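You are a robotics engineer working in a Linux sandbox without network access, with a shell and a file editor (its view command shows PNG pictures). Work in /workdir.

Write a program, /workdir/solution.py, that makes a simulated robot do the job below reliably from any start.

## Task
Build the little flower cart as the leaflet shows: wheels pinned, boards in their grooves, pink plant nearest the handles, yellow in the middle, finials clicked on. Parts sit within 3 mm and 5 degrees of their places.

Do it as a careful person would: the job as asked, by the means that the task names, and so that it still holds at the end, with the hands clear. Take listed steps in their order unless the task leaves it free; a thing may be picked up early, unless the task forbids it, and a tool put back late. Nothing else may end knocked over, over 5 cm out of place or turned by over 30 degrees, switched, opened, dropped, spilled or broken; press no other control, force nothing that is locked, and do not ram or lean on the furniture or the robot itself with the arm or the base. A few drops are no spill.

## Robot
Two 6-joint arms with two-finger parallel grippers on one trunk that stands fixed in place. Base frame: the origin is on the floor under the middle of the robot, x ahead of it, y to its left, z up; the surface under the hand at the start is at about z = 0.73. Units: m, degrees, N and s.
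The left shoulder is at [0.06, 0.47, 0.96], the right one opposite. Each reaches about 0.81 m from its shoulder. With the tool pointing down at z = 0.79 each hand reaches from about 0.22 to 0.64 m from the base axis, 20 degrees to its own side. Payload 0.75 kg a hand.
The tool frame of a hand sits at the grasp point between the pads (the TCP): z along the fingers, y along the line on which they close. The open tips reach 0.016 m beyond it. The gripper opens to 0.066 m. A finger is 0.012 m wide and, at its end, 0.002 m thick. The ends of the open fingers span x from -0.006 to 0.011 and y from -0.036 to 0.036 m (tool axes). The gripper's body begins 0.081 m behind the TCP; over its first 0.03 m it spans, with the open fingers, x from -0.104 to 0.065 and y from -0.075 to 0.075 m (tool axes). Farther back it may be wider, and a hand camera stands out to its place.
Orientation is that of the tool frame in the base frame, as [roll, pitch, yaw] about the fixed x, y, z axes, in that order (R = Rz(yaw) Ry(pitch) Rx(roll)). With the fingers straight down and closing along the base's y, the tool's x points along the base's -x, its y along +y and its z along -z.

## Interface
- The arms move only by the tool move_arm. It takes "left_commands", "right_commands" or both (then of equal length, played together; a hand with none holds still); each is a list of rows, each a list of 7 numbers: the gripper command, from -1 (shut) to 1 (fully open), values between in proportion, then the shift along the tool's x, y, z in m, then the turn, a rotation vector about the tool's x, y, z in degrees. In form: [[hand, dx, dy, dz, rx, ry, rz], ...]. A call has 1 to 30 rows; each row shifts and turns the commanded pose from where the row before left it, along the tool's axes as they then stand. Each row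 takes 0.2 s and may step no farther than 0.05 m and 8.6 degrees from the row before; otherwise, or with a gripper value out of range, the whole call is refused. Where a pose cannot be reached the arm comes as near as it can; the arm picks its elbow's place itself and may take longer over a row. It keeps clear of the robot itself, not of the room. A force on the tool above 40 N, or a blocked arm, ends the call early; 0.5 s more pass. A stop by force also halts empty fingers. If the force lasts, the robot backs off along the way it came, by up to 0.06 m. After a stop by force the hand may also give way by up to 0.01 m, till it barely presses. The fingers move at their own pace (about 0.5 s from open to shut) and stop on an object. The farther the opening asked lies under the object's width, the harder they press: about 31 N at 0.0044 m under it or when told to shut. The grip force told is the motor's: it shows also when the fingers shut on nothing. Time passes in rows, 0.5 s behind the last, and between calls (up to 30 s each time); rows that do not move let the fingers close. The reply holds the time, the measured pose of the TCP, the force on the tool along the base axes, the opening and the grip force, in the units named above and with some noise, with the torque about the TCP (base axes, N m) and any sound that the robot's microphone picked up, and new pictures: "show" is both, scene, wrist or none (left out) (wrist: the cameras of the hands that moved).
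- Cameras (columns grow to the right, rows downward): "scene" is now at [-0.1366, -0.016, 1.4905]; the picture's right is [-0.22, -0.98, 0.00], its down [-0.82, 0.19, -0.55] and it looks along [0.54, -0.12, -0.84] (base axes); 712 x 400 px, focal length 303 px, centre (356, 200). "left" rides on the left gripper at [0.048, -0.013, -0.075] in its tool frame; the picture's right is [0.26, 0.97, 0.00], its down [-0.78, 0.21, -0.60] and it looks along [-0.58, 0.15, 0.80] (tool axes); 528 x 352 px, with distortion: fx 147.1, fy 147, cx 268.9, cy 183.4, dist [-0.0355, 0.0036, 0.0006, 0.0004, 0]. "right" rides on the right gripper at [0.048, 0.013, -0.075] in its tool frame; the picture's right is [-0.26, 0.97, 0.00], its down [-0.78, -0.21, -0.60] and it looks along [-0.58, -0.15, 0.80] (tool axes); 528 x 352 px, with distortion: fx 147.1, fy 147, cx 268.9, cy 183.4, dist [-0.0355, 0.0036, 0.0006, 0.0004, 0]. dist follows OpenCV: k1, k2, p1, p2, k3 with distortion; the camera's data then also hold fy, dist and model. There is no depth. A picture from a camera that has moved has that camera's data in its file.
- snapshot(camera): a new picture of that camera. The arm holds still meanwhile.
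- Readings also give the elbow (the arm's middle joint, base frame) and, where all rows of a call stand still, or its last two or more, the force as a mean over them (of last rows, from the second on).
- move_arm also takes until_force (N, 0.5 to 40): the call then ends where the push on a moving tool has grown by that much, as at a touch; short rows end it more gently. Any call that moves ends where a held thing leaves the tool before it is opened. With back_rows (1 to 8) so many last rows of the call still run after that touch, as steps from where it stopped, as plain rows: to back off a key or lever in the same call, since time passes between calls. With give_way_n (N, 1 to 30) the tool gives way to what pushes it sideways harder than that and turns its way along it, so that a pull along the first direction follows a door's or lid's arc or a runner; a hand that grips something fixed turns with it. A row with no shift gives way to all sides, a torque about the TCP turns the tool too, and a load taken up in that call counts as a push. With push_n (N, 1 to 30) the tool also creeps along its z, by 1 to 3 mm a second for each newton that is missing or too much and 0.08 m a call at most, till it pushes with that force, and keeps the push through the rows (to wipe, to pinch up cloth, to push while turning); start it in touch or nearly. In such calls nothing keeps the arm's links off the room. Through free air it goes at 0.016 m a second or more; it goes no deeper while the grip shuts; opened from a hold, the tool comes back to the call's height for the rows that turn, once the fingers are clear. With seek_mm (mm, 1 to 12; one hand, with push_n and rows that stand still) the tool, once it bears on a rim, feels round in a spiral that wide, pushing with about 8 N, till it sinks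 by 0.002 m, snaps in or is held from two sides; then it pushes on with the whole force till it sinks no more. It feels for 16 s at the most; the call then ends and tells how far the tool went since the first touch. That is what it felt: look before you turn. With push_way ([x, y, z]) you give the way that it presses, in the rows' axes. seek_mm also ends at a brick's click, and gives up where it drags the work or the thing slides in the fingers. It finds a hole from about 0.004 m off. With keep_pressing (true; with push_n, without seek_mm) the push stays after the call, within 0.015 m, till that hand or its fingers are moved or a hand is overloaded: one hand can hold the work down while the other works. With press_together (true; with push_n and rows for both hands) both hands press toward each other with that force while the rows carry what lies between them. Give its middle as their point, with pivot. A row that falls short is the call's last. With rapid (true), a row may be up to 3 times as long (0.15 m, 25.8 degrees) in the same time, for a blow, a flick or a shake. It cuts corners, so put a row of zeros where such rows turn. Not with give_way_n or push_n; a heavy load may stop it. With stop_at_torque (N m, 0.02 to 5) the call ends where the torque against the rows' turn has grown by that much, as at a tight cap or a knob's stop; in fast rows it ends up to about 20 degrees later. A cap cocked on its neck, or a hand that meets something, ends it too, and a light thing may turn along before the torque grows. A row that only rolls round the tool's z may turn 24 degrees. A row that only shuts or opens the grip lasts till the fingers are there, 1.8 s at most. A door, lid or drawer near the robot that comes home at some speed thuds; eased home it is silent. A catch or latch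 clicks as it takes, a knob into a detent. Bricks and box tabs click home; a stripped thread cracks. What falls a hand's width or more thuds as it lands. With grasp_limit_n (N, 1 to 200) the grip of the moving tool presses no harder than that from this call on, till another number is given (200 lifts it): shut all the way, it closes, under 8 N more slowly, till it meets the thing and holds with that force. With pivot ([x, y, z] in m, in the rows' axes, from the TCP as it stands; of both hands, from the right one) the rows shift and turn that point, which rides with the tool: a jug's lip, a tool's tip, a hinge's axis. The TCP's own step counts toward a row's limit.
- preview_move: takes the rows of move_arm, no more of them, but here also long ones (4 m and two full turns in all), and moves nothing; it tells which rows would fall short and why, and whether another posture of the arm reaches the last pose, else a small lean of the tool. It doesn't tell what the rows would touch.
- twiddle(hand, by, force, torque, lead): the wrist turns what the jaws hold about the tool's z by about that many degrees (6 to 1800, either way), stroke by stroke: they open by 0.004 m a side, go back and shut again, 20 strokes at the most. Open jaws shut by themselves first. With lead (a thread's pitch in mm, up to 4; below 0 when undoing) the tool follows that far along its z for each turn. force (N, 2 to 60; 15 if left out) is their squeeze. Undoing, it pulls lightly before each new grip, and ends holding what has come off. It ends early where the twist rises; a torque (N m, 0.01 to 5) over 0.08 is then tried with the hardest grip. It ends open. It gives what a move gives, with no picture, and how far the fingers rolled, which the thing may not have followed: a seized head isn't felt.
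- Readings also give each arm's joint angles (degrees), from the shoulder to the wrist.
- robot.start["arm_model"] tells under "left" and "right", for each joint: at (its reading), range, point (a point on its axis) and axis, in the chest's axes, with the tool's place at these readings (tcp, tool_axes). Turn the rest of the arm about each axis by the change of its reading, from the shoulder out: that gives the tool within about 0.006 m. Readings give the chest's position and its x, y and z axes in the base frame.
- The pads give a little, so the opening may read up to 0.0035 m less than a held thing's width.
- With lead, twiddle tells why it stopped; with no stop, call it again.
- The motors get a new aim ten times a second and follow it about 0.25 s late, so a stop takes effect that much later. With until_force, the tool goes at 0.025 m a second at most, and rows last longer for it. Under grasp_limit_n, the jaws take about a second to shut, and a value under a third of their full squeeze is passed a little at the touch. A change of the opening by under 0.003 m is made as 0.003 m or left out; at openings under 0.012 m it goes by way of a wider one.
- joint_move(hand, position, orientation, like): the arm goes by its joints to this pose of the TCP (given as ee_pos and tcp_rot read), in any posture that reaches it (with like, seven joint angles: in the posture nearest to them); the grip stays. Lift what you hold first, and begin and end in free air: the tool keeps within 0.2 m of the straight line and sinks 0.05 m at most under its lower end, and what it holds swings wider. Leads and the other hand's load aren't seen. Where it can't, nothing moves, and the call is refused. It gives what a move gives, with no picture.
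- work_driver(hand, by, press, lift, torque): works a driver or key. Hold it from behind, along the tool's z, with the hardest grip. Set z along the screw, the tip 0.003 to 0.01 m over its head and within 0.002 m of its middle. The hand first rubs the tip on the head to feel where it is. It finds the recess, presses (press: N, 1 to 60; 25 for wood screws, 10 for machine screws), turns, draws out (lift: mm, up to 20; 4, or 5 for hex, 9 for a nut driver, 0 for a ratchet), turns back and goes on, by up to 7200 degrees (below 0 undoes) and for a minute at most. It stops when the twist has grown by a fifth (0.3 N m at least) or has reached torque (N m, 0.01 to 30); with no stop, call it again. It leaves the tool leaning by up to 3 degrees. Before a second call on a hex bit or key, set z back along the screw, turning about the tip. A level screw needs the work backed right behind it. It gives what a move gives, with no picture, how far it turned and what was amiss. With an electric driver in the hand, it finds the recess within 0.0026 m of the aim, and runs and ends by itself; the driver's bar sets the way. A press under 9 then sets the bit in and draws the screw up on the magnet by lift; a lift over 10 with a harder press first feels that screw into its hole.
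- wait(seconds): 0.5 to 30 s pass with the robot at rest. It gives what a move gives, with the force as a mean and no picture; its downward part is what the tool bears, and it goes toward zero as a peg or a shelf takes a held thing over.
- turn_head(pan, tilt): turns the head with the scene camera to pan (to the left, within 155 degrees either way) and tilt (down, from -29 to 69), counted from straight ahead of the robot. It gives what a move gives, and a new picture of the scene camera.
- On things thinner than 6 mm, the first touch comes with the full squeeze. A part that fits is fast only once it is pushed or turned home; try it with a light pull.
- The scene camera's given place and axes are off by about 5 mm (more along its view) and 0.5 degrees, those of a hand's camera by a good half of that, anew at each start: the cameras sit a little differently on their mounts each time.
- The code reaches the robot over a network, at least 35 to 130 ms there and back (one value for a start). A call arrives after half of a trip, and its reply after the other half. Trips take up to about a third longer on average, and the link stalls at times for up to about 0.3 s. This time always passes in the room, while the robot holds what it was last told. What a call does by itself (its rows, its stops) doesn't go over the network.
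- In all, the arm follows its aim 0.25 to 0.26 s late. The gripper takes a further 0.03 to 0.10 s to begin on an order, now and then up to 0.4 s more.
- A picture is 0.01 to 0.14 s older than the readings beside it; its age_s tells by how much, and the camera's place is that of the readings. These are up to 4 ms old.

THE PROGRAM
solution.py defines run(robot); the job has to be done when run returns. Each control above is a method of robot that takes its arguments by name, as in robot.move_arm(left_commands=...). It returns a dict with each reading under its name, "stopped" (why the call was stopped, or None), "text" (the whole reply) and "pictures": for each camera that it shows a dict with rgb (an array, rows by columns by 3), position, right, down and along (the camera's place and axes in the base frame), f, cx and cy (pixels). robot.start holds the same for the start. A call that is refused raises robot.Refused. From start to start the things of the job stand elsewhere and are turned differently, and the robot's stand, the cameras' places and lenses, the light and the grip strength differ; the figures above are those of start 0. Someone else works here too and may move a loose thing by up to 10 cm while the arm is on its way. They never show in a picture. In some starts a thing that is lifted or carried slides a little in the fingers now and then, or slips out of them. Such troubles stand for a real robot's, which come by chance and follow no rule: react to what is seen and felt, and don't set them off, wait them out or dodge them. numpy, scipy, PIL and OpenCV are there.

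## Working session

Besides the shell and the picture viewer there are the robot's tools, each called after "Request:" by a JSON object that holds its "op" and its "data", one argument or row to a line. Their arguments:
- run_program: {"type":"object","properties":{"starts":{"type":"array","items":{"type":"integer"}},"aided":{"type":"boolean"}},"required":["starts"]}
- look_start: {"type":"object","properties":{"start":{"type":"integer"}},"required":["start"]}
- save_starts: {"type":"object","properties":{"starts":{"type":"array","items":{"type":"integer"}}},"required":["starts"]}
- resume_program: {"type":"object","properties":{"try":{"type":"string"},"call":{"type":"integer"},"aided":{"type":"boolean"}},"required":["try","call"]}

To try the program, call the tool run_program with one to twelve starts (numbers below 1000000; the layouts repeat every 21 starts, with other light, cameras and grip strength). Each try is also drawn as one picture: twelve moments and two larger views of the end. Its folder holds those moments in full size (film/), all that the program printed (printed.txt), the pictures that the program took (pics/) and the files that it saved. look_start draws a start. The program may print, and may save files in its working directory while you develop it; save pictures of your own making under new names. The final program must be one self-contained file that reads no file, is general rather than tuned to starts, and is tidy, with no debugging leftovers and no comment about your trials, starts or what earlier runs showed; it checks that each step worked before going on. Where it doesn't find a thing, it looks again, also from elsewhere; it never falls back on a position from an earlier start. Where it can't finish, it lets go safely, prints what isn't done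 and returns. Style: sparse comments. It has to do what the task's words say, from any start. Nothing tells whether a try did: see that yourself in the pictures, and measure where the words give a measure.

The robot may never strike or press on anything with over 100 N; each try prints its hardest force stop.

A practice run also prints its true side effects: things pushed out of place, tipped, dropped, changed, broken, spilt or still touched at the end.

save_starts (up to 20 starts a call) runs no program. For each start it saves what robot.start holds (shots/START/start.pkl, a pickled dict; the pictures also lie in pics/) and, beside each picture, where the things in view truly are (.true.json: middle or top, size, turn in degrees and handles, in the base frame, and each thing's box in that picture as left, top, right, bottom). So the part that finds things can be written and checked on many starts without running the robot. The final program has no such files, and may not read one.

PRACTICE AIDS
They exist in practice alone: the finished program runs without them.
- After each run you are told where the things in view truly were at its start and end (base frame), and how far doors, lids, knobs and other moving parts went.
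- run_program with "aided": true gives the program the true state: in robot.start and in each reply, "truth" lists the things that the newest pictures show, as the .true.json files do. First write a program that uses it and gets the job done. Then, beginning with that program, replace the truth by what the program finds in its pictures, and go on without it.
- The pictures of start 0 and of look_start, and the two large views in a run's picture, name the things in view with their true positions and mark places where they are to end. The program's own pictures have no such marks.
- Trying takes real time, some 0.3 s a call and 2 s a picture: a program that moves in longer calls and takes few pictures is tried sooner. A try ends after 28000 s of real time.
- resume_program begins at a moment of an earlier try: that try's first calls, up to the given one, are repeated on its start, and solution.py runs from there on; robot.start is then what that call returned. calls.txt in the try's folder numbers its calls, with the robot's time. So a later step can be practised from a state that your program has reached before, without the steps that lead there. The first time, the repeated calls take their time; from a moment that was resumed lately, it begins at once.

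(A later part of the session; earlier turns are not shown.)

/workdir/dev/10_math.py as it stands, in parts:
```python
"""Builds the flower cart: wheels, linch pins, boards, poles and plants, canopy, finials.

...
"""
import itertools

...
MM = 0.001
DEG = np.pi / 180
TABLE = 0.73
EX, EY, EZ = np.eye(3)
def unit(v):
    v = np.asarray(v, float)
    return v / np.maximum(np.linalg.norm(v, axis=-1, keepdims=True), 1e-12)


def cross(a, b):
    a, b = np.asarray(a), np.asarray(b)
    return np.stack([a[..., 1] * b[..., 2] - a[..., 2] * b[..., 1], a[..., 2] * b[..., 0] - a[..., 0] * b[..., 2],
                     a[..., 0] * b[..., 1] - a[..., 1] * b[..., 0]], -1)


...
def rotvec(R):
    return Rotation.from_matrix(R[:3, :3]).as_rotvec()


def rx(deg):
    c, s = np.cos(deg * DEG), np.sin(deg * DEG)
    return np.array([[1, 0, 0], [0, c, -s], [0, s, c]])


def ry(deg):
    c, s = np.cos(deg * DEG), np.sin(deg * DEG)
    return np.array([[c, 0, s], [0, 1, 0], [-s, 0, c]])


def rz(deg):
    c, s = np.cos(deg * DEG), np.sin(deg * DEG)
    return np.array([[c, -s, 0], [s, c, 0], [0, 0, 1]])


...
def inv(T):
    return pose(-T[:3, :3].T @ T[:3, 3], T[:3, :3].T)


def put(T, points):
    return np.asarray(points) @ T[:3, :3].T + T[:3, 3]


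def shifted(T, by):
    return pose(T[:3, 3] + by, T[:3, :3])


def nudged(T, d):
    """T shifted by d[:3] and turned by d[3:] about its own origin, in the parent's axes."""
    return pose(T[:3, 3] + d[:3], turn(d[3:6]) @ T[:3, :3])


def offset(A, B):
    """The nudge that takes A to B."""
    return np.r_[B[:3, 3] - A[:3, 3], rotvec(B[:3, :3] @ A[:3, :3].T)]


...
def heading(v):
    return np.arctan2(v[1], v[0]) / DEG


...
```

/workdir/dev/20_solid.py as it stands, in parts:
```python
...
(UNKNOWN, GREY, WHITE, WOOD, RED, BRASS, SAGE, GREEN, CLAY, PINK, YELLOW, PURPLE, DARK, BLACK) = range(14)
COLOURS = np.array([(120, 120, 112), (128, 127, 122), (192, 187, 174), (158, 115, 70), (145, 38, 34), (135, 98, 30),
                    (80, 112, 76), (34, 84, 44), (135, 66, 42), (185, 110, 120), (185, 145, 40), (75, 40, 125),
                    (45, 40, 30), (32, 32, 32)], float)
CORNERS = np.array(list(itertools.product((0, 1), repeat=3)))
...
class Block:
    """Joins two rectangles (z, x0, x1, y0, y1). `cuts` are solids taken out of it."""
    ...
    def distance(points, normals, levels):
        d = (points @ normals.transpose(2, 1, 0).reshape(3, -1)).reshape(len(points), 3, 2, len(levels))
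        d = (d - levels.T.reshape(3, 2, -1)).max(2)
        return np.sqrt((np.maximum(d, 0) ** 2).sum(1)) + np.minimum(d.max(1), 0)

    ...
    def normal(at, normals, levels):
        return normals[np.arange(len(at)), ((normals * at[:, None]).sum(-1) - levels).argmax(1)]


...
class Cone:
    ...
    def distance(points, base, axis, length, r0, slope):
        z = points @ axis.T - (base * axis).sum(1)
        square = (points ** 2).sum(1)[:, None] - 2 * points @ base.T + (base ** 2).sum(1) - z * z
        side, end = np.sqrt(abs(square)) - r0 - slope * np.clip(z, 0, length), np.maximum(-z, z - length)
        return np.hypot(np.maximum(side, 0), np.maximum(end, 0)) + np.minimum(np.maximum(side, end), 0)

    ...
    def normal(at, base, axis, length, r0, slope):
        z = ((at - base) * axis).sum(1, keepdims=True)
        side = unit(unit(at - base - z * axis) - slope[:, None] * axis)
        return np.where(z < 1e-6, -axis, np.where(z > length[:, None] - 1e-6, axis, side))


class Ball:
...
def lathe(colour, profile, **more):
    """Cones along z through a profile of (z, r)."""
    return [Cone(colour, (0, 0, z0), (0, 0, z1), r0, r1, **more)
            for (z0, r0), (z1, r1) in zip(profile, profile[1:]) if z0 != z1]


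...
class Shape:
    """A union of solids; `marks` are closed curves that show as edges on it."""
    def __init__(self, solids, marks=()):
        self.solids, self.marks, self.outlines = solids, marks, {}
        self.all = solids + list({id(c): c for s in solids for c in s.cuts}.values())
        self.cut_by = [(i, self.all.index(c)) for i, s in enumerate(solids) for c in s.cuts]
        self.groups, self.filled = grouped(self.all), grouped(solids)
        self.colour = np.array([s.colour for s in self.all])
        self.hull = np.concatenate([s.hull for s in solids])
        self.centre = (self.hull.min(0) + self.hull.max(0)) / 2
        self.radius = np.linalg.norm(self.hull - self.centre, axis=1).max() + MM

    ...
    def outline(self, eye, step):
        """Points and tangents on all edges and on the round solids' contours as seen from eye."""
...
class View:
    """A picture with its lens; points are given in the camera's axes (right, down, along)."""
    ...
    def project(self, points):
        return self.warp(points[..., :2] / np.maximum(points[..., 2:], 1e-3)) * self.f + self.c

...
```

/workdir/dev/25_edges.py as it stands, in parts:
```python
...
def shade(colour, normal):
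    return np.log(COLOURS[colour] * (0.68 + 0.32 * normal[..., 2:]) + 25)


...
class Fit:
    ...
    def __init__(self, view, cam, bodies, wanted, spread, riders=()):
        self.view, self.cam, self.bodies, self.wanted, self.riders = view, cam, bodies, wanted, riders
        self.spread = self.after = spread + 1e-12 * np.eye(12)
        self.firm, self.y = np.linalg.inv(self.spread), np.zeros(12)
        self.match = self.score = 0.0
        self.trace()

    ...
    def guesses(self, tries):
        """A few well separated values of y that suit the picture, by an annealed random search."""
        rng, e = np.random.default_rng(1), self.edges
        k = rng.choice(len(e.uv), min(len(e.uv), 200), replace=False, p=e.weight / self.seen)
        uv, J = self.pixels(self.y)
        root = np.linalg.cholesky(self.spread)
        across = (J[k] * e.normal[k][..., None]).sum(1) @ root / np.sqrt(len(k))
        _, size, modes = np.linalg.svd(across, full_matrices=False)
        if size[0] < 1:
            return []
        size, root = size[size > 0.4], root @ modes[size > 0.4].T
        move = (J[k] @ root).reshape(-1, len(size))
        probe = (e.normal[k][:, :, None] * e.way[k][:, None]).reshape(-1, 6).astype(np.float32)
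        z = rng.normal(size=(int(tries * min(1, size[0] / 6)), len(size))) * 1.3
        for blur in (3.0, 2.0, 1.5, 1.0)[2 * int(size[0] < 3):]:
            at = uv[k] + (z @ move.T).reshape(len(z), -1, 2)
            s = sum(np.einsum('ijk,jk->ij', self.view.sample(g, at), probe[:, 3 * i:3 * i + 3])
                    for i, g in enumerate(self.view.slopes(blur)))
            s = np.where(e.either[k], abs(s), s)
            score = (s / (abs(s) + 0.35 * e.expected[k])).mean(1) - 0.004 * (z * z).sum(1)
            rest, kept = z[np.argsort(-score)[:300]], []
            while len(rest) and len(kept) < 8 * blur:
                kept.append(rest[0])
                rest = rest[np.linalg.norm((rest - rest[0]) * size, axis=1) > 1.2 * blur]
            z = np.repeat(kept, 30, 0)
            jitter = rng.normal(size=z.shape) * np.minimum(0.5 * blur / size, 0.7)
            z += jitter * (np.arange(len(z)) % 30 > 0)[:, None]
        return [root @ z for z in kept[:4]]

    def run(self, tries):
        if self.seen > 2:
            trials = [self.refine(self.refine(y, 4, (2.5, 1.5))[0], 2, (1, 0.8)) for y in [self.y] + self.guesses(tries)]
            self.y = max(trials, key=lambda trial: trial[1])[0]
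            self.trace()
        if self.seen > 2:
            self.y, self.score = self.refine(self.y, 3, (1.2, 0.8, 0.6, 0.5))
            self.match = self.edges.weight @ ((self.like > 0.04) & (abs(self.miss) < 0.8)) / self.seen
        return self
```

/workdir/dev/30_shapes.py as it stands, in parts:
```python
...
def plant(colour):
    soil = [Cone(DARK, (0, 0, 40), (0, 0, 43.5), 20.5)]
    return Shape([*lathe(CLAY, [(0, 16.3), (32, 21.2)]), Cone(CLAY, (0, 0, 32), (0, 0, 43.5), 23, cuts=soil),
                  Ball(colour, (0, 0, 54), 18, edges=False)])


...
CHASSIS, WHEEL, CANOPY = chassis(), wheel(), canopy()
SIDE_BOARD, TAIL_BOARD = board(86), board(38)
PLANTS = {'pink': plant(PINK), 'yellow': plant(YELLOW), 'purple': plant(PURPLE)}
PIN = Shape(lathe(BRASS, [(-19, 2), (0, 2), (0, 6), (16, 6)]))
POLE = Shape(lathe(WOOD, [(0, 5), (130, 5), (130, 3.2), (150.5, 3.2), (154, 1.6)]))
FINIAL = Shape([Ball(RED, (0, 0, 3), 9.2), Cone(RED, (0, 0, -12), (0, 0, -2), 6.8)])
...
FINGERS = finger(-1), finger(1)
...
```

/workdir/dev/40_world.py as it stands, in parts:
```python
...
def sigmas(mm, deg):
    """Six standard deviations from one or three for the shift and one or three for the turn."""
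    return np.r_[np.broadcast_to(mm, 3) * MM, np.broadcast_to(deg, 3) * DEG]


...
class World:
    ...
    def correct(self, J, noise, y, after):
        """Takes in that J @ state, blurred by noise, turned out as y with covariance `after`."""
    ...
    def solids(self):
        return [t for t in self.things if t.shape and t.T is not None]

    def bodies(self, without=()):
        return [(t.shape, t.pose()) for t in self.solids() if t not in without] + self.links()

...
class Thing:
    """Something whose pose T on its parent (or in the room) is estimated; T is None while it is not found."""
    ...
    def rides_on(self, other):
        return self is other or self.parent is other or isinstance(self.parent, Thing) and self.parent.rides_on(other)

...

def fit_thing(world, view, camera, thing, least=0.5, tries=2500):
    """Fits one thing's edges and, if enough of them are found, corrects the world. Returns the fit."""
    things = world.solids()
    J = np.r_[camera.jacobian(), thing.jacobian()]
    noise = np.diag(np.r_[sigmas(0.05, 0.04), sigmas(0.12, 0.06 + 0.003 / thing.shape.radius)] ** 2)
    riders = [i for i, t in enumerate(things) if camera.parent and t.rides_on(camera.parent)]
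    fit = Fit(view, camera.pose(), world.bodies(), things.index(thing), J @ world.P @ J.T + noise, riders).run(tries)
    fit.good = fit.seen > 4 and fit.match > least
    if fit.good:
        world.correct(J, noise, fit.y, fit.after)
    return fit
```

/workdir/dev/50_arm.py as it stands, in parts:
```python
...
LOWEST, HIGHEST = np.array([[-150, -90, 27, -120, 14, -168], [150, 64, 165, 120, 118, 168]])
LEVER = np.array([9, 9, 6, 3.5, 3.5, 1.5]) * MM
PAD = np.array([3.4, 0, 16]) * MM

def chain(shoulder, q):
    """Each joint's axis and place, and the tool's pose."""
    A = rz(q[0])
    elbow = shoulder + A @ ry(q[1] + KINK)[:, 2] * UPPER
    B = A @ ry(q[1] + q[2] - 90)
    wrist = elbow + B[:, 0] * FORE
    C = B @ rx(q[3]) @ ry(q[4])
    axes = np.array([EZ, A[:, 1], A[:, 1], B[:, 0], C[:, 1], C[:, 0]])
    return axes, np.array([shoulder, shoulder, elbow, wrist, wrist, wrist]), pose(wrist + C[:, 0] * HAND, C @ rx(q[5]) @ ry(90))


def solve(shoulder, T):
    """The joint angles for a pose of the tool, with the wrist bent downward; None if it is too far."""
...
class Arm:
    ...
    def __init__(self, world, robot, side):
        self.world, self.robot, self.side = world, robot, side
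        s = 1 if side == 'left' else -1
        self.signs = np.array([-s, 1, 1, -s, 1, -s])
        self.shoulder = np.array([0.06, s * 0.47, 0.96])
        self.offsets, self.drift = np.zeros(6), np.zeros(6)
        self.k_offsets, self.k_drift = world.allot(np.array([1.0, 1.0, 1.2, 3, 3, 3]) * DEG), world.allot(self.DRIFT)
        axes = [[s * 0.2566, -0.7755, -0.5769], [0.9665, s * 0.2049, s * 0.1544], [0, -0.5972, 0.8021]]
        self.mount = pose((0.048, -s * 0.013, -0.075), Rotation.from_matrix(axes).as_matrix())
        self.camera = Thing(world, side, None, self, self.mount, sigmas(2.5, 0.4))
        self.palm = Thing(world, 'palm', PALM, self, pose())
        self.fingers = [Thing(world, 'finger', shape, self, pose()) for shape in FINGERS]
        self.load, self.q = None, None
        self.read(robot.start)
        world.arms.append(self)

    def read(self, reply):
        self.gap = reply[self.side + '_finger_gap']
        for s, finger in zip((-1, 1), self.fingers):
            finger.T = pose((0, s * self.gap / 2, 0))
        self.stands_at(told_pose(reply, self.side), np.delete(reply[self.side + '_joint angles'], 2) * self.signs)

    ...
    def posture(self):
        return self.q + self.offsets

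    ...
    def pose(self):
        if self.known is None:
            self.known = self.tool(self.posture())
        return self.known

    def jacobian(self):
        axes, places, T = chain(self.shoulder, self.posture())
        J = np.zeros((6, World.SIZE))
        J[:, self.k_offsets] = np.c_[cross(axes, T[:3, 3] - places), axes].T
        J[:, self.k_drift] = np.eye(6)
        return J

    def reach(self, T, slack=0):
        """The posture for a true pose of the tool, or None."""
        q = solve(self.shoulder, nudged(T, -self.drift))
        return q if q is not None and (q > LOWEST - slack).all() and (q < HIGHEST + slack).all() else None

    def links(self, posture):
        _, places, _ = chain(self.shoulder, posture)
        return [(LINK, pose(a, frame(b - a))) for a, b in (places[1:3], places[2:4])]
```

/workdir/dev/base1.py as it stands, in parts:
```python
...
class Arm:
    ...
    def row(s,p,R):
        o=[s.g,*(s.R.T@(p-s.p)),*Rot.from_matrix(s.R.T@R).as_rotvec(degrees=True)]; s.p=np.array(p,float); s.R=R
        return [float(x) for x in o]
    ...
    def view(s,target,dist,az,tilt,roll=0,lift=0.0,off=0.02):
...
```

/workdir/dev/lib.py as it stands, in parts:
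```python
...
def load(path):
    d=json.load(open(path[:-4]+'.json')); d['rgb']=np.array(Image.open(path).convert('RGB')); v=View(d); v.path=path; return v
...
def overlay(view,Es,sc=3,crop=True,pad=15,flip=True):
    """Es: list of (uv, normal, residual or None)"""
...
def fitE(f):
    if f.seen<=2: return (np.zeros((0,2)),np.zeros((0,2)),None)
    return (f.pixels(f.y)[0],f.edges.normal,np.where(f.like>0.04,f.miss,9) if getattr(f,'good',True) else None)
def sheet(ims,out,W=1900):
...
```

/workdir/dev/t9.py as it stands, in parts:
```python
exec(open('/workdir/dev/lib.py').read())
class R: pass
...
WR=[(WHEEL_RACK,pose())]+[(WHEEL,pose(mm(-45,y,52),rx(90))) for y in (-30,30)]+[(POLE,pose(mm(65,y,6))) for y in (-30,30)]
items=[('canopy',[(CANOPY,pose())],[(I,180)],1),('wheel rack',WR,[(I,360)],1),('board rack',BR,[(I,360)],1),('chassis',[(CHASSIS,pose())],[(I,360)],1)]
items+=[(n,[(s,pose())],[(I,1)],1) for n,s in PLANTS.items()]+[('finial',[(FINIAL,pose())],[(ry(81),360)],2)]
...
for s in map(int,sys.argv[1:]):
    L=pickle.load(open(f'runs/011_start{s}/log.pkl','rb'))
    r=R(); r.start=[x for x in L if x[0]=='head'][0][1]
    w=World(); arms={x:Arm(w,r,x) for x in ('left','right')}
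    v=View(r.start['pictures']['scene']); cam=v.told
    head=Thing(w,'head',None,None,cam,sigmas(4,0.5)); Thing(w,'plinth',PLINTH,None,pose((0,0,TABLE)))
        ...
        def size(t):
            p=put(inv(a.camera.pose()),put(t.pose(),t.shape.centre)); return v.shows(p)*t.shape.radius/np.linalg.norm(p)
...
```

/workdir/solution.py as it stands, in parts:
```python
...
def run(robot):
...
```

View /workdir/pics/a.png

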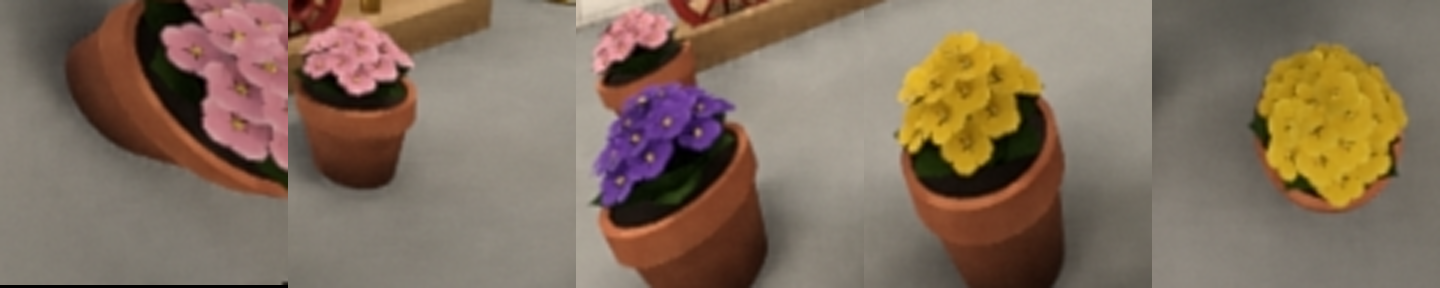

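```bash
cd /workdir; python3 - <<'EOF'
def sub(f,a,b,n=1):
    s=open(f).read(); assert a in s,(f,a); open(f,'w').write(s.replace(a,b) if n==0 else s.replace(a,b,n))
sub('dev/20_solid.py','''COLOURS = np.array([(120, 120, 112), (128, 127, 122), (192, 187, 174), (158, 115, 70), (145, 38, 34), (135, 98, 30),
                    (80, 112, 76), (34, 84, 44), (135, 66, 42), (185, 110, 120), (185, 145, 40), (75, 40, 125),
                    (45, 40, 30), (32, 32, 32)], float)''','''COLOURS = np.array([(120, 120, 112), (128, 127, 122), (194, 188, 176), (150, 116, 77), (135, 44, 37), (140, 105, 35),
                    (106, 128, 100), (56, 98, 62), (135, 70, 43), (205, 137, 146), (205, 168, 38), (85, 47, 124),
                    (42, 42, 28), (32, 32, 32)], float)''')
sub('dev/25_edges.py','(0.68 + 0.32 * normal[..., 2:])','(0.63 + 0.37 * normal[..., 2:])')
sub('dev/30_shapes.py','''                  Ball(colour, (0, 0, 54), 18, edges=False)])''','''                  *lathe(DARK, [(40, 12), (55, 17)], edges=False),
                  *lathe(colour, [(55, 20.5), (63, 18.5), (71, 7)], edges=False)])''')
sub('dev/25_edges.py','''        self.match = self.score = 0.0
''','''        self.match = self.score = self.vague = 0.0
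''')
sub('dev/25_edges.py','''        if size[0] < 1:
''','''        self.vague = size[0]
        if size[0] < 1:
''')
sub('dev/25_edges.py','''            self.match = self.edges.weight @ ((self.like > 0.04) & (abs(self.miss) < 0.8)) / self.seen''',
'''            self.match = np.average((self.like > 0.04) & (abs(self.miss) < 0.8), weights=self.edges.weight ** 2)''')
s=open('dev/40_world.py').read(); open('dev/40_world.py','w').write(s[:s.index('def fit_thing')].rstrip()+'\n')
sub('dev/50_arm.py','''        self.load, self.q = None, None
        self.read(robot.start)
        world.arms.append(self)
''','''        self.load, self.q, self.grip, self.command, self.reply = None, None, 1.0, None, None
        self.lags = np.array([[-0.2, -1.2, -0.55, -0.4, -0.5, -0.5], [0.2, 0.4, 0.6, 0.4, 0.5, 0.5]])
        self.read(robot.start)
        world.arms.append(self)
''')
sub('dev/50_arm.py','''        self.gap = reply[self.side + '_finger_gap']
''','''        self.reply, self.gap = reply, reply[self.side + '_finger_gap']
''')
open('dev/50_arm.py','a').write('''
    def sync(self):
        """Makes the commanded pose known, by ordering the arm to where it is."""
        self.command = self.q + self.lags.mean(0)
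        T = chain(self.shoulder, self.command)[2]
        self.read(self.robot.joint_move(hand=self.side, position=T[:3, 3].tolist(),
                                        orientation=Rotation.from_matrix(T[:3, :3]).as_euler('xyz', degrees=True).tolist(),
                                        like=np.insert(self.command * self.signs, 2, 0).tolist()))

    def rows(self, command):
        A, B = chain(self.shoulder, self.command)[2], chain(self.shoulder, command)[2]
        self.command, d = command, offset(A, B)
        n = int(max(np.linalg.norm(d[:3]) / 0.048, np.linalg.norm(d[3:]) / DEG / 8.3)) + 1
        steps = [inv(nudged(A, d * i / n)) @ nudged(A, d * (i + 1) / n) for i in range(n)]
        return [[self.grip, *step[:3, 3].tolist(), *(rotvec(step) / DEG).tolist()] for step in steps]

    def send(self, rows, **options):
        for i in range(0, len(rows), 30):
            reply = self.robot.move_arm(**{self.side + '_commands': rows[i:i + 30]}, **options)
            for arm in self.world.arms:
                arm.read(reply)
            if reply['stopped']:
                self.command = self.q + self.lags.mean(0)
                raise Halted(f'{self.side} arm: {reply["stopped"]}')
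        return reply

    def follow(self, postures, free=True, **options):
        """Goes through true postures, one a row. Each joint is ordered ahead by the lag that its friction causes."""
        q, way, rows = self.q, np.zeros(6, int), []
        for target in np.array(postures) - self.offsets:
            moving = abs(target - q) * LEVER > 0.00025
            way, q = np.where(moving, np.sign(target - q), way).astype(int), np.where(moving, target, q)
            rows += self.rows(np.where(moving, target + self.lags[(way + 1) // 2, range(6)], self.command))
        reply = self.send(rows, **options)
        for j in np.flatnonzero(way) if free else ():
            i = (way[j] + 1) // 2
            self.lags[i, j] += 0.5 * np.clip(self.command[j] - self.q[j] - self.lags[i, j], -0.8, 0.8)
        return reply

    def line(self, A, B, step):
        """Postures along the straight way from A to B, or None."""
        d = offset(A, B)
        n = int(max(np.linalg.norm(d[:3]), 0.15 * np.linalg.norm(d[3:])) / step) + 1
        postures = [self.reach(nudged(A, d * (i + 1) / n), 5) for i in range(n)]
        return None if any(q is None for q in postures) else postures

    def glide(self, T, step=0.012, free=True, **options):
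        postures = self.line(self.pose(), T, step)
        if postures is None:
            raise Trouble(f'the {self.side} arm cannot reach so far')
        return self.follow(postures, free, **options)

    def jaws(self, gap, **options):
        self.grip = float(np.clip(gap / 0.033 - 1, -1, 1))
        return self.send([[self.grip, 0, 0, 0, 0, 0, 0]], **options)
''')
sub('dev/50_arm.py','''def chain(shoulder''','''class Trouble(Exception):
    """A step did not work out; it may be tried anew."""


class Halted(Trouble):
    """The robot ended a move early."""


def chain(shoulder''')
EOF
cat > dev/55_plan.py <<'EOF'


# ---------------------------------------------------------------- keeping clear of things

def beads(xs, ys, zs, r):
    """Balls (x, y, z, r) that line the faces of a box given in mm."""
    grids = [np.linspace(lo + r, hi - r, int((hi - lo - 2 * r) / (1.6 * r)) + 2) for lo, hi in (xs, ys, zs)]
    points = np.array(list(itertools.product(*grids)))
    skin = ((points == points.min(0)) | (points == points.max(0))).any(1)
    return np.c_[points[skin], np.full(skin.sum(), r + 6)] * MM


def skin(shape, step, r):
    points = np.r_[shape.hull, shape.outline(EX, step)[0], shape.outline(EY, step)[0]]
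    points = points[np.unique(np.round(points / step * 2), axis=0, return_index=True)[1]]
    return np.c_[points, np.full(len(points), r)]


def finger_beads(shape):
    tip = skin(Shape(shape.solids[:1]), 0.005, 0)
    tip[:, 3] = 0.001 + 0.05 * (PAD[2] - tip[:, 2])
    return np.r_[tip, skin(Shape([Block(BLACK, (-40, -24, 27, *ys), (-81, -24, 27, *ys)) for ys in
                                  [np.sign(shape.centre[1]) * np.array([6, 27])]]), 0.012, 0.005)]


FINGER_BEADS = [finger_beads(shape) for shape in FINGERS]
PALM_BEADS = np.r_[beads((-104, 65), (-75, 75), (-135, -81), 13), [(0, 0, z * MM, 0.055) for z in (-160, -200)]]


def hand_beads(gap, load=None):
    """Balls that cover a hand opened so far, and its load (shape, pose in the tool)."""
    balls = [PALM_BEADS] + [b + (0, s * gap / 2, 0, 0) for s, b in zip((-1, 1), FINGER_BEADS)]
    if load:
        balls.append(skin(load[0], max(0.006, load[0].radius / 12), 0.001))
        balls[-1][:, :3] = put(load[1], balls[-1][:, :3])
    return np.concatenate(balls)


def gap_to(bodies, points, radii):
    """The least distance (up to 5 cm) from the balls to the bodies."""
    least = 0.05
    for shape, T in bodies:
        local = put(inv(T), points)
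        outside = np.maximum(shape.low - local, local - shape.high).max(1)
        k = np.flatnonzero(outside - radii < least)
        if len(k):
            least = min(least, (shape.distance(local[k]) - radii[k]).min())
    return least


class Room:
    """What one arm has to keep clear of."""

    def __init__(self, arm, without=(), more=()):
        self.arm, world = arm, arm.world
        self.bodies = [(t.shape, t.pose()) for t in world.solids() if not t.rides_on(arm) and t not in without]
        self.bodies += world.links(arm) + list(more)

    def clearance(self, postures, balls):
        points, radii = [], []
        for q in postures:
            _, places, T = chain(self.arm.shoulder, q)
            points += [put(T, balls[:, :3]), np.linspace(places[2], places[3], 8)]
            radii += [balls[:, 3], np.full(8, 0.05)]
        points, radii = np.concatenate(points), np.concatenate(radii)
        return min((points[:, 2] - radii).min() - TABLE, gap_to(self.bodies, points, radii))

    def between(self, a, b):
        n = int(max(np.linalg.norm((b - a) * LEVER) / 0.02, abs(b - a).max() / 6.5)) + 1
        return list(np.linspace(a, b, n + 1)[1:])

    def raised(self, q):
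        """Postures like q with the hand higher up or drawn in."""
        _, places, T = chain(self.arm.shoulder, q)
        inward = unit((self.arm.shoulder - places[3]) * (1, 1, 0))
        for up, back in ((0, 0), (0.05, 0), (0.05, 0.03), (0.11, 0.03), (0.11, 0.09), (0.18, 0.08), (0.22, 0.18)):
            p = solve(self.arm.shoulder, shifted(T, EZ * up + inward * back))
            if p is not None and p[2] > LOWEST[2] - 5:
                yield np.clip(np.r_[p[:3], q[3:] if abs(p[3] - q[3]) > 40 else p[3:]], LOWEST - 5, HIGHEST + 5)

    def route(self, goal, balls, wide=0.02):
        """Postures from here to the goal that keep well clear, or None."""
        start, rng = self.arm.posture(), np.random.default_rng(0)
        ends = [(q, self.clearance([q], balls)) for q in (start, goal)]

        @functools.cache
        def free(a, b):
            steps = self.between(np.array(a), np.array(b))
            needs = [min(wide, *(c - 0.002 + 0.08 * np.linalg.norm((q - end) * LEVER) for end, c in ends)) for q in steps]
            order = np.argsort(abs(np.arange(len(steps)) - len(steps) / 2))
            return all(self.clearance([steps[i]], balls) > needs[i] for i in order)

        def length(way):
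            return np.linalg.norm(np.diff(way, axis=0) * LEVER, axis=1).sum()

        ups, downs = list(self.raised(start)) or [start], list(self.raised(goal)) or [goal]
        ways = sorted(([start, a, b, goal] for a in ups for b in downs), key=length)
        for _ in range(150):
            a, b = ups[rng.integers(len(ups))], downs[rng.integers(len(downs))]
            via = a + (b - a) * rng.random(6) + rng.normal(size=6) * (12, 15, 15, 10, 15, 10) - (0, 20, -10, 0, 0, 0)
            ways.append([start, a, np.clip(via, LOWEST, HIGHEST), b, goal])
        for way in ways:
            legs = [(a, b) for a, b in zip(way, way[1:]) if abs(a - b).max() > 0.3] or [(start, goal)]
            if all(free(tuple(a), tuple(b)) for a, b in legs):
                return [q for a, b in legs for q in self.between(a, b)]
        return None


def strain(q):
    """How awkward a posture is."""
    return (np.maximum(0, np.maximum(LOWEST + (10, 10, 16, 50, 22, 25) - q, q - HIGHEST + (10, 8, 10, 50, 15, 25))) ** 2
            @ (0.01, 0.01, 0.004, 0.0004, 0.003, 0.002)) + (q[5] / 200) ** 2


# ---------------------------------------------------------------- ways to hold the parts

def pinch(point, closing, approach, depth):
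    """The tool's pose with its fingertips `depth` mm beyond a point."""
    y, z = unit(closing), unit(approach)
    R = np.stack([cross(y, z), y, z], 1)
    return pose((np.array(point) + z * depth) * MM - R @ PAD, R)


class Grasp:
    """T is the tool's pose on the part. With skew, the fingers come at a slant and the part rights itself in them."""

    def __init__(self, T, width, spare, cost=0.0, skew=0):
        self.held, self.width, self.opening, self.skew = T, width * MM, min(width + spare, 66) * MM, skew
        self.T = T @ pose(PAD) @ pose(R=rx(skew)) @ pose(-PAD)
        self.cost = cost + (skew / 14) ** 2


class Kind:
    """A sort of part: its grasps, the turns that leave it the same, and how it can lie on the table."""

    def __init__(self, shape, grasps, turns, rests):
        self.shape, self.grasps, self.rests = shape, grasps, rests
        self.turns = [pose(R=R) for R in turns]


def leaning(point, width, spare, depth, tilts, cost=0.0, skews=(0,), turned=np.eye(3)):
    return [Grasp(pinch(point, turned @ EY, turned @ ry(tilt) @ -EZ, depth), width, spare, cost + (tilt / 50) ** 2, skew)
            for tilt in tilts for skew in skews]


ROUND, HALF, UPRIGHT = [rz(a) for a in range(0, 360, 15)], [rz(0), rz(180)], np.eye(3)
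TILTS = (0, 15, -15, 30, -30, 42, -42, 55, -55)
SKEWS = (0, 8, -8, 14, -14, 20, -20, 26, -26)


def board_kind(shape, places):
    grasps = [g for x in places for g in leaning((x, 0, 12), 6, 18, 4, TILTS[:7], (x / 60) ** 2)]
    return Kind(shape, grasps, HALF, [(rx(90), 180), (UPRIGHT, 180)])


KINDS = {
    'chassis': Kind(CHASSIS, [g for x in (-26.5, 26.5) for a in (90, -90)
                              for g in leaning((x, 0, 60), 17, 18, 1, TILTS[:7], turned=rz(a))], [UPRIGHT], [(UPRIGHT, 360)]),
    'wheel': Kind(WHEEL, [Grasp(pinch((33, 0, 0), EZ, -EX, 2.5), 8, 18, skew=s) for s in SKEWS],
                  ROUND + [R @ rx(180) for R in ROUND], [(UPRIGHT, 1), (rx(12), 360), (rx(90), 180)]),
    'linch pin': Kind(PIN, leaning((0, 0, 9), 12, 16, 2, TILTS), ROUND, [(ry(90), 360), (rx(180), 1)]),
    'side board': board_kind(SIDE_BOARD, (0, 25, -25)),
    'tail board': board_kind(TAIL_BOARD, (0,)),
    'pole': Kind(POLE, [g for z in (105, 80) for g in leaning((0, 0, z), 10, 18, 4, TILTS, (z < 100) / 4)], ROUND, [(ry(90), 360)]),
    'canopy': Kind(CANOPY, [g for x in (0, 25, -25, 45, -45) for g in leaning((x, 0, 43), 18, 20, 1.5, TILTS[:7], (x / 50) ** 2, SKEWS)],
                   HALF, [(UPRIGHT, 180)]),
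    'finial': Kind(FINIAL, leaning((0, 0, 3), 18, 16, 3, TILTS), ROUND, [(ry(81), 360), (UPRIGHT, 1)]),
    **{name + ' plant': Kind(shape, leaning((0, 0, 38), 46, 20, 2, TILTS), ROUND, [(UPRIGHT, 1), (ry(79), 360)])
       for name, shape in PLANTS.items()}}
EOF
sed -i 's/^import itertools$/import functools\nimport itertools/' dev/10_math.py
python3 - <<'EOF'
s=open('/workdir/dev/20_solid.py').read()
s=s.replace("        self.centre = (self.hull.min(0) + self.hull.max(0)) / 2\n","        self.low, self.high = self.hull.min(0), self.hull.max(0)\n        self.centre = (self.low + self.high) / 2\n")
open('/workdir/dev/20_solid.py','w').write(s)
exec(open('/workdir/dev/lib.py').read())
print(len(PALM_BEADS),[len(b) for b in FINGER_BEADS],{k:(len(v.grasps),len(hand_beads(0.02,(v.shape,pose())))) for k,v in KINDS.items()})
EOF
```

```text
140 [119, 119] {'chassis': (28, 1132), 'wheel': (9, 597), 'linch pin': (9, 430), 'side board': (21, 602), 'tail board': (7, 522), 'pole': (18, 517), 'canopy': (315, 942), 'finial': (9, 448), 'pink plant': (9, 595), 'yellow plant': (9, 595), 'purple plant': (9, 595)}
```

```bash
cd /workdir; head -8 runs/011_start0/calls.txt | cut -c1-200; df -h /workdir | tail -1; python3 - <<'EOF'
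def sub(f,a,b,n=1):
    s=open(f).read(); assert a in s,(f,a); open(f,'w').write(s.replace(a,b) if n==0 else s.replace(a,b,n))
sub('dev/55_plan.py','cost + (tilt / 50) ** 2, skew)','cost + max(tilt, 0) / 120, skew)')
EOF
cat > dev/45_search.py <<'EOF'


# ---------------------------------------------------------------- reading one picture

def unlike(seen, expected):
    """From 0 to 1, how little two log colours agree."""
    d = seen - expected
    light, tint = d.mean(-1), expected.std(-1) * 1.73
    return 1 - np.exp(-0.5 * (((d * d).sum(-1) - 3 * light ** 2) / (0.09 + 0.2 * tint) ** 2 + (light / 0.3) ** 2))


def on_bench(points):
    return (abs(points[..., 0] - 0.54) < 0.34) & (abs(points[..., 1] - 0.07) < 0.58)


def resting(shape, R, height=TABLE):
    return pose((0, 0, height - (shape.hull @ R.T)[:, 2].min()), R)


def lattice(xs, ys):
    return np.stack(np.meshgrid(xs, ys), -1).reshape(-1, 2)


class Sight:
    """A picture compared with the model of the world."""

    def __init__(self, world, camera, view):
        self.world, self.camera, self.view = world, camera, view
        pixels = lattice(*(np.arange(5, n, 10) for n in view.size))
        far, colour, _, _ = self.cast(pixels)
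        bare = view.sample(view.rgb, pixels)[(colour == GREY) & on_bench(self.eye() + self.rays(pixels) * far[:, None])]
        if len(bare) > 25:
            camera.balance = COLOURS[GREY] / np.median(bare, 0)
        self.log = np.log(view.rgb * camera.balance + 25).astype(np.float32)

    def eye(self):
        return self.camera.pose()[:3, 3]

    def rays(self, pixels):
        return self.view.rays(pixels) @ self.camera.pose()[:3, :3].T

    def cast(self, pixels, without=()):
        return cast(self.world.bodies(without), self.eye(), self.rays(pixels))

    def trace(self, thing):
        things, camera = self.world.solids(), self.camera
        J = np.r_[camera.jacobian(), thing.jacobian()]
        noise = np.diag(np.r_[sigmas(0.05, 0.04), sigmas(0.12, 0.06 + 0.003 / thing.shape.radius)] ** 2)
        riders = [i for i, t in enumerate(things) if camera.parent and t.rides_on(camera.parent)]
        fit = Fit(self.view, camera.pose(), self.world.bodies(), things.index(thing), J @ self.world.P @ J.T + noise, riders)
        return fit, J, noise

    def fit(self, thing):
        """Fits the thing's edges and, if enough of them are found, corrects the world by them."""
        fit, J, noise = self.trace(thing)
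        fit.run(2500)
        fit.good = fit.seen > min(3 + 2 * fit.vague, 30) and fit.match > min(0.38 + 0.02 * fit.vague, 0.55)
        if fit.good:
            self.world.correct(J, noise, fit.y, fit.after)
        return fit

    def presence(self, thing):
        """From -1 (its place looks empty) to 1 (it looks as it should); 0 also if that cannot be seen."""
        points = put(inv(self.camera.pose()) @ thing.pose(), thing.shape.hull)
        if (points[:, 2] < 0.01).all():
            return 0.0
        uv = np.clip(self.view.project(points[points[:, 2] > 0.01]), 1, self.view.size - 2)
        pixels = lattice(*np.linspace(uv.min(0), uv.max(0), 30).T)
        _, colour, normal, which = self.cast(pixels)
        k = which == self.world.solids().index(thing)
        if not k.any():
            return 0.0
        there, gone = shade(colour[k], normal[k]), shade(*self.cast(pixels[k], [thing])[1:3])
        seen = self.view.sample(self.log, pixels[k])
        plain = seen.mean(1) > np.log(60)
        room = (unlike(there, gone) * plain).sum() + 4 * 900 / (np.ptp(uv, axis=0).prod() + 1)
        return ((unlike(seen, gone) - unlike(seen, there)) * plain).sum() / room


class Search:
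    """Looks in a picture for what the known bodies do not explain."""

    def __init__(self, sight):
        self.view, self.log, self.eye, self.rays = sight.view, sight.log, sight.eye(), sight.rays
        size = tuple(int(n) for n in self.view.size)
        pixels = lattice(*(np.arange(0.5, n, 2) for n in size))
        far, colour, normal, _ = sight.cast(pixels)
        maps = far, on_bench(self.eye + self.rays(pixels) * far[:, None]), shade(colour, normal)
        self.far, self.bench, expected = (
            cv2.resize(x.reshape(size[1] // 2, size[0] // 2, -1).astype(np.float32), size, interpolation=cv2.INTER_NEAREST)
            for x in maps)
        self.odd = np.min([unlike(self.log, np.roll(expected, by, (0, 1)))
                           for by in ((0, 0), (2, 0), (-2, 0), (0, 2), (0, -2))], 0)

    def at_height(self, pixel, z):
        ray = self.rays(pixel)
        return self.eye + ray * (z - self.eye[2]) / min(ray[2], -0.05)

    def seeds(self, colours, radius, count):
        """Pixels at the middle of unexplained patches of these colours and about this size."""
        gain = np.maximum(self.odd - np.min([unlike(self.log, shade(c, 0.6 * EZ)) for c in colours], 0), 0).astype(np.float32)
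        reach = self.view.f[0] * radius / np.percentile(self.far[self.bench > 0], 30)
        near, wide = (cv2.GaussianBlur(gain, (0, 0), max(1.0, reach / 3) * k) for k in (1, 2.5))
        blobs, seeds = (near - (1.5 if radius < 0.03 else 0.5) * wide) * self.bench, []
        while len(seeds) < count and blobs.max() > 0.01:
            v, u = np.unravel_index(blobs.argmax(), blobs.shape)
            seeds.append(np.array([u, v], float))
            cv2.circle(blobs, (int(u), int(v)), int(reach * 0.8) + 3, 0, -1)
        return seeds

    def rate(self, parts, R, pixel, span):
        """Slides a picture of the parts, turned by R, about a pixel. Returns the best (quality, pixel, pose)."""
        shape = parts[0][0]
        T = resting(shape, R)
        centre = put(T, shape.centre)
        middle = self.at_height(pixel, centre[2])
        size = min(self.view.f[0] * shape.radius / np.linalg.norm(middle - self.eye), 150)
        stride = max(size / 16, 0.7)
        grid = lattice(*[np.arange(-22, 23) * stride] * 2)
        placed = shifted(T, middle - centre)
        depth, colour, normal, which = cast([(s, placed @ U) for s, U in parts], self.eye, self.rays(pixel + grid))
        mask = (which >= 0).reshape(45, 45).astype(np.uint8)
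        gap, band = (2 * int(px / stride + 0.7) + 1 for px in (0.8 + size / 30, 2.8 + size / 7))
        ring = cv2.dilate(mask, np.ones((band, band))) > cv2.dilate(mask, np.ones((gap, gap)))
        inner, outer = (k[::len(k) // n + 1] for k, n in ((np.flatnonzero(mask), 250), (np.flatnonzero(ring), 100)))
        if not len(inner) or not len(outer):
            return -1.0, pixel, placed
        shifts = pixel + lattice(*[np.linspace(-1, 1, 11) * (span * size + 1)] * 2)
        at, sample = shifts[:, None] + grid[inner], self.view.sample
        shown = (sample(self.far, at) > depth[inner] - 0.01) & ((at > 0) & (at < self.view.size - 1)).all(-1)
        gain = sample(self.odd, at) - unlike(sample(self.log, at), shade(colour[inner], normal[inner]))
        quality = (gain * shown).sum(1) / np.maximum(shown.sum(1), 0.6 * len(inner))
        quality -= 0.7 * sample(self.odd, shifts[:, None] + grid[outer]).mean(1)
        best = quality.argmax()
        return quality[best], shifts[best], shifted(T, self.at_height(shifts[best], centre[2]) - centre)

    def find(self, parts, rests, near=None):
        """Likely poses of the parts on the table, as (quality, pose), the best first.

        `rests` holds (orientation, period of its heading in degrees); the first part carries the others.
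        """
        found, radius = [], parts[0][0].radius
        colours = {int(c) for shape, _ in parts for c in shape.colour} - {DARK, WHITE}
        for seed in self.seeds(colours, radius, 3 if radius > 0.1 else 8):
            if near is not None and np.linalg.norm(self.at_height(seed, near[2]) - near) > 0.04 + radius:
                continue
            turns = [rz(yaw) @ R for R, period in rests for yaw in range(0, period, 15)]
            quality, pixel, T = max((self.rate(parts, R, seed, 0.5) for R in turns), key=lambda r: r[0])
            for step in (8, 4) if quality > -0.1 else ():
                quality, pixel, T = max((self.rate(parts, rz(yaw) @ T[:3, :3], pixel, step / 50)
                                         for yaw in (0, -step, step)), key=lambda r: r[0])
            if quality > 0 and on_bench(T[:3, 3]):
                found.append((quality, T))
        return sorted(found, key=lambda r: -r[0])
EOF
cat > dev/t8.py <<'EOF'
exec(open('/workdir/dev/lib.py').read())
class R: pass
I=np.eye(3)
def mm(*p): return np.array(p)*MM
BR=[(BOARD_RACK,pose())]+[(s,pose(mm(0,y,25))) for s,y in ((SIDE_BOARD,-50),(SIDE_BOARD,0),(TAIL_BOARD,50))]
WR=[(WHEEL_RACK,pose())]+[(WHEEL,pose(mm(-45,y,52),rx(90))) for y in (-30,30)]+[(POLE,pose(mm(65,y,6))) for y in (-30,30)]
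items=[('wheel rack',WR,[(I,360)],1),('board rack',BR,[(I,360)],1),('canopy',[(CANOPY,pose())],[(I,180)],1),('chassis',[(CHASSIS,pose())],[(I,360)],1)]
items+=[(n,[(s,pose())],[(I,1)],1) for n,s in PLANTS.items()]+[('finial',[(FINIAL,pose())],[(ry(81),360)],2),('pin',[(PIN,pose())],[(ry(90),360)],0)]
ims=[]
for s in map(int,sys.argv[1:]):
    L=pickle.load(open(f'runs/011_start{s}/log.pkl','rb'))
    r=R(); r.start=[x for x in L if x[0]=='head'][0][1]
    w=World(); arms=[Arm(w,r,x) for x in ('left','right')]
    v=View(r.start['pictures']['scene']); cam=v.told
    head=Thing(w,'head',None,None,cam,sigmas(4,0.5)); Thing(w,'plinth',PLINTH,None,pose((0,0,TABLE)))
    t0=time.time(); Es=[]; line='== %d'%s; S=Sight(w,head,v)
    for name,parts,rests,n in items:
        f=Search(S).find(parts,rests)
        line+=' | '+name[:7]+': '+' '.join('%.2f'%q+('(%.2f,%.2f)'%tuple(T[:2,3]) if name in('pin','finial') else '') for q,T in f[:3])
        for q,T in f[:n]:
            th=Thing(w,name,parts[0][0],None,T,sigmas((10,10,0.1),(0.05,0.05,5)))
            for sh,U in parts[1:]: Thing(w,'part',sh,th,U,sigmas(0.3,0.5))
            if name=='chassis':
                sc=[]
                for U in (T,T@pose(R=rz(180))): th.T=U; sc.append((S.trace(th)[0].run(1000).score,U))
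                th.T=max(sc,key=lambda x:x[0])[1]; line+=' flip %.0f %.0f'%(sc[0][0],sc[1][0])
            ft=S.fit(th); Es.append(fitE(ft)); line+=' m%.2f p%.2f'%(ft.match,S.presence(th))+(' yaw %.0f'%heading(th.pose()[:3,0]) if name=='chassis' else '')
    print(line,'t %.1f'%(time.time()-t0), [(t['centre'][:2]) for t in r.start['truth'] if t['name'] in ('linch pin',)])
    ims.append(overlay(v,Es,2))
sheet(ims,'pics/a.png')
EOF
python3 dev/t8.py 0 1 2 3 4 5 6 7 8 9
```

```text
1 2.2 s joint_move
2 4.1 s joint_move
3 5.3 s turn_head
4 6.6 s turn_head
5 8.3 s joint_move
6 8.3 s snapshot
7 9.7 s joint_move
8 9.7 s snapshot
/dev/vda        252G  1.7G   80G   3% /
== 0 | wheel r: 0.60 m0.92 p0.73 | board r:  | canopy: 0.20 m0.96 p0.70 | chassis:  | pink: 0.51 0.18 0.16 m0.84 p0.67 | yellow: 0.51 0.16 m0.86 p0.62 | purple: 0.54 m0.90 p0.64 | finial: 0.46(0.61,0.04) 0.21(0.60,0.48) m0.91 p0.44 m0.81 p0.23 | pin: 0.39(0.58,-0.46) t 4.5 []
== 1 | wheel r: 0.55 m0.91 p0.72 | board r: 0.37 m0.86 p0.61 | canopy: 0.16 m0.83 p0.55 | chassis:  | pink: 0.58 0.17 0.11 m0.88 p0.65 | yellow: 0.48 0.10 m0.84 p0.59 | purple: 0.51 m0.88 p0.60 | finial: 0.34(0.38,0.39) 0.20(0.63,0.42) m0.99 p0.36 m1.00 p0.24 | pin: 0.50(0.55,-0.43) t 4.6 []
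== 2 | wheel r: 0.56 m0.99 p0.72 | board r: 0.40 m0.96 p0.60 | canopy: 0.19 m0.93 p0.35 | chassis:  | pink: 0.53 0.21 m0.87 p0.60 | yellow: 0.45 m0.83 p0.53 | purple:  | finial: 0.15(0.62,0.35) m0.98 p0.22 | pin: 0.50(0.57,-0.48) t 4.1 []
== 3 | wheel r: 0.52 m0.81 p0.79 | board r: 0.49 m0.94 p0.66 | canopy: 0.36 m0.98 p0.67 | chassis:  | pink: 0.54 0.23 0.15 m0.88 p0.62 | yellow: 0.53 0.53 0.14 m0.90 p0.63 | purple: 0.50 m0.90 p0.60 | finial: 0.45(0.53,-0.00) 0.35(0.50,0.50) m0.92 p0.42 m0.98 p0.37 | pin: 0.40(0.56,-0.43) 0.14(0.52,-0.27) 0.02(0.57,-0.16) t 4.5 [[0.563, -0.173], [0.515, -0.28]]
== 4 | wheel r: 0.60 m0.88 p0.75 | board r: 0.49 m0.93 p0.67 | canopy: 0.39 0.16 m0.99 p0.82 | chassis:  | pink: 0.53 0.20 0.19 m0.82 p0.68 | yellow: 0.51 0.18 m0.84 p0.63 | purple: 0.52 m0.91 p0.66 | finial: 0.50(0.67,0.37) 0.50(0.57,0.49) m1.00 p0.49 m1.00 p0.51 | pin: 0.42(0.55,-0.44) t 4.0 []
== 5 | wheel r: 0.60 0.20 m0.91 p0.74 | board r: 0.44 m0.97 p0.67 | canopy: 0.17 m0.91 p0.58 | chassis: 0.32 flip 49 42 m0.83 p0.56 yaw -90 | pink: 0.51 0.19 0.13 m0.79 p0.63 | yellow: 0.51 0.50 0.12 m0.88 p0.58 | purple: 0.51 m0.86 p0.59 | finial: 0.49(0.54,0.40) 0.41(0.76,0.45) m1.00 p0.46 m1.00 p0.44 | pin: 0.43(0.55,-0.33) 0.17(0.48,-0.41) 0.15(0.42,-0.12) t 4.2 [[0.422, -0.125]]
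== 6 | wheel r: 0.32 m0.60 p0.50 | board r:  | canopy: 0.39 0.12 m0.93 p0.74 | chassis:  | pink: 0.52 0.18 m0.83 p0.64 | yellow: 0.46 m0.87 p0.59 | purple: 0.34 m0.68 p0.71 | finial: 0.49(0.55,-0.09) 0.36(0.64,0.49) 0.24(0.71,-0.23) m1.00 p0.47 m0.95 p0.34 | pin: 0.41(0.54,-0.43) 0.11(0.60,-0.33) 0.03(0.70,-0.31) t 4.5 []
== 7 | wheel r: 0.63 m0.98 p0.77 | board r: 0.48 m0.97 p0.66 | canopy: 0.28 m0.96 p0.73 | chassis:  | pink: 0.57 0.17 0.16 m0.73 p0.67 | yellow: 0.50 0.16 m0.89 p0.62 | purple: 0.60 m0.85 p0.63 | finial: 0.45(0.63,0.39) 0.43(0.43,0.53) m1.00 p0.45 m0.74 p0.50 | pin: 0.40(0.56,-0.40) t 4.8 []
== 8 | wheel r: 0.57 m0.88 p0.70 | board r: 0.45 m0.95 p0.63 | canopy: 0.28 m0.95 p0.61 | chassis: 0.40 flip 52 44 m0.87 p0.71 yaw 34 | pink: 0.48 0.21 0.17 m0.83 p0.65 | yellow: 0.45 0.20 m0.90 p0.60 | purple: 0.54 0.54 m0.89 p0.61 | finial: 0.56(0.37,0.40) 0.52(0.40,0.36) m1.00 p0.61 m1.00 p0.57 | pin: 0.36(0.59,-0.38) t 4.7 []
== 9 | wheel r: 0.59 m0.85 p0.74 | board r: 0.40 m0.86 p0.64 | canopy: 0.23 m0.92 p0.70 | chassis:  | pink: 0.55 0.19 0.16 m0.88 p0.69 | yellow: 0.47 0.15 m0.88 p0.60 | purple: 0.55 m0.85 p0.70 | finial: 0.57(0.32,0.28) 0.36(0.65,0.42) m1.00 p0.61 m0.98 p0.41 | pin: 0.38(0.57,-0.45) 0.24(0.38,-0.14) t 3.5 [[0.389, -0.145]]
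```

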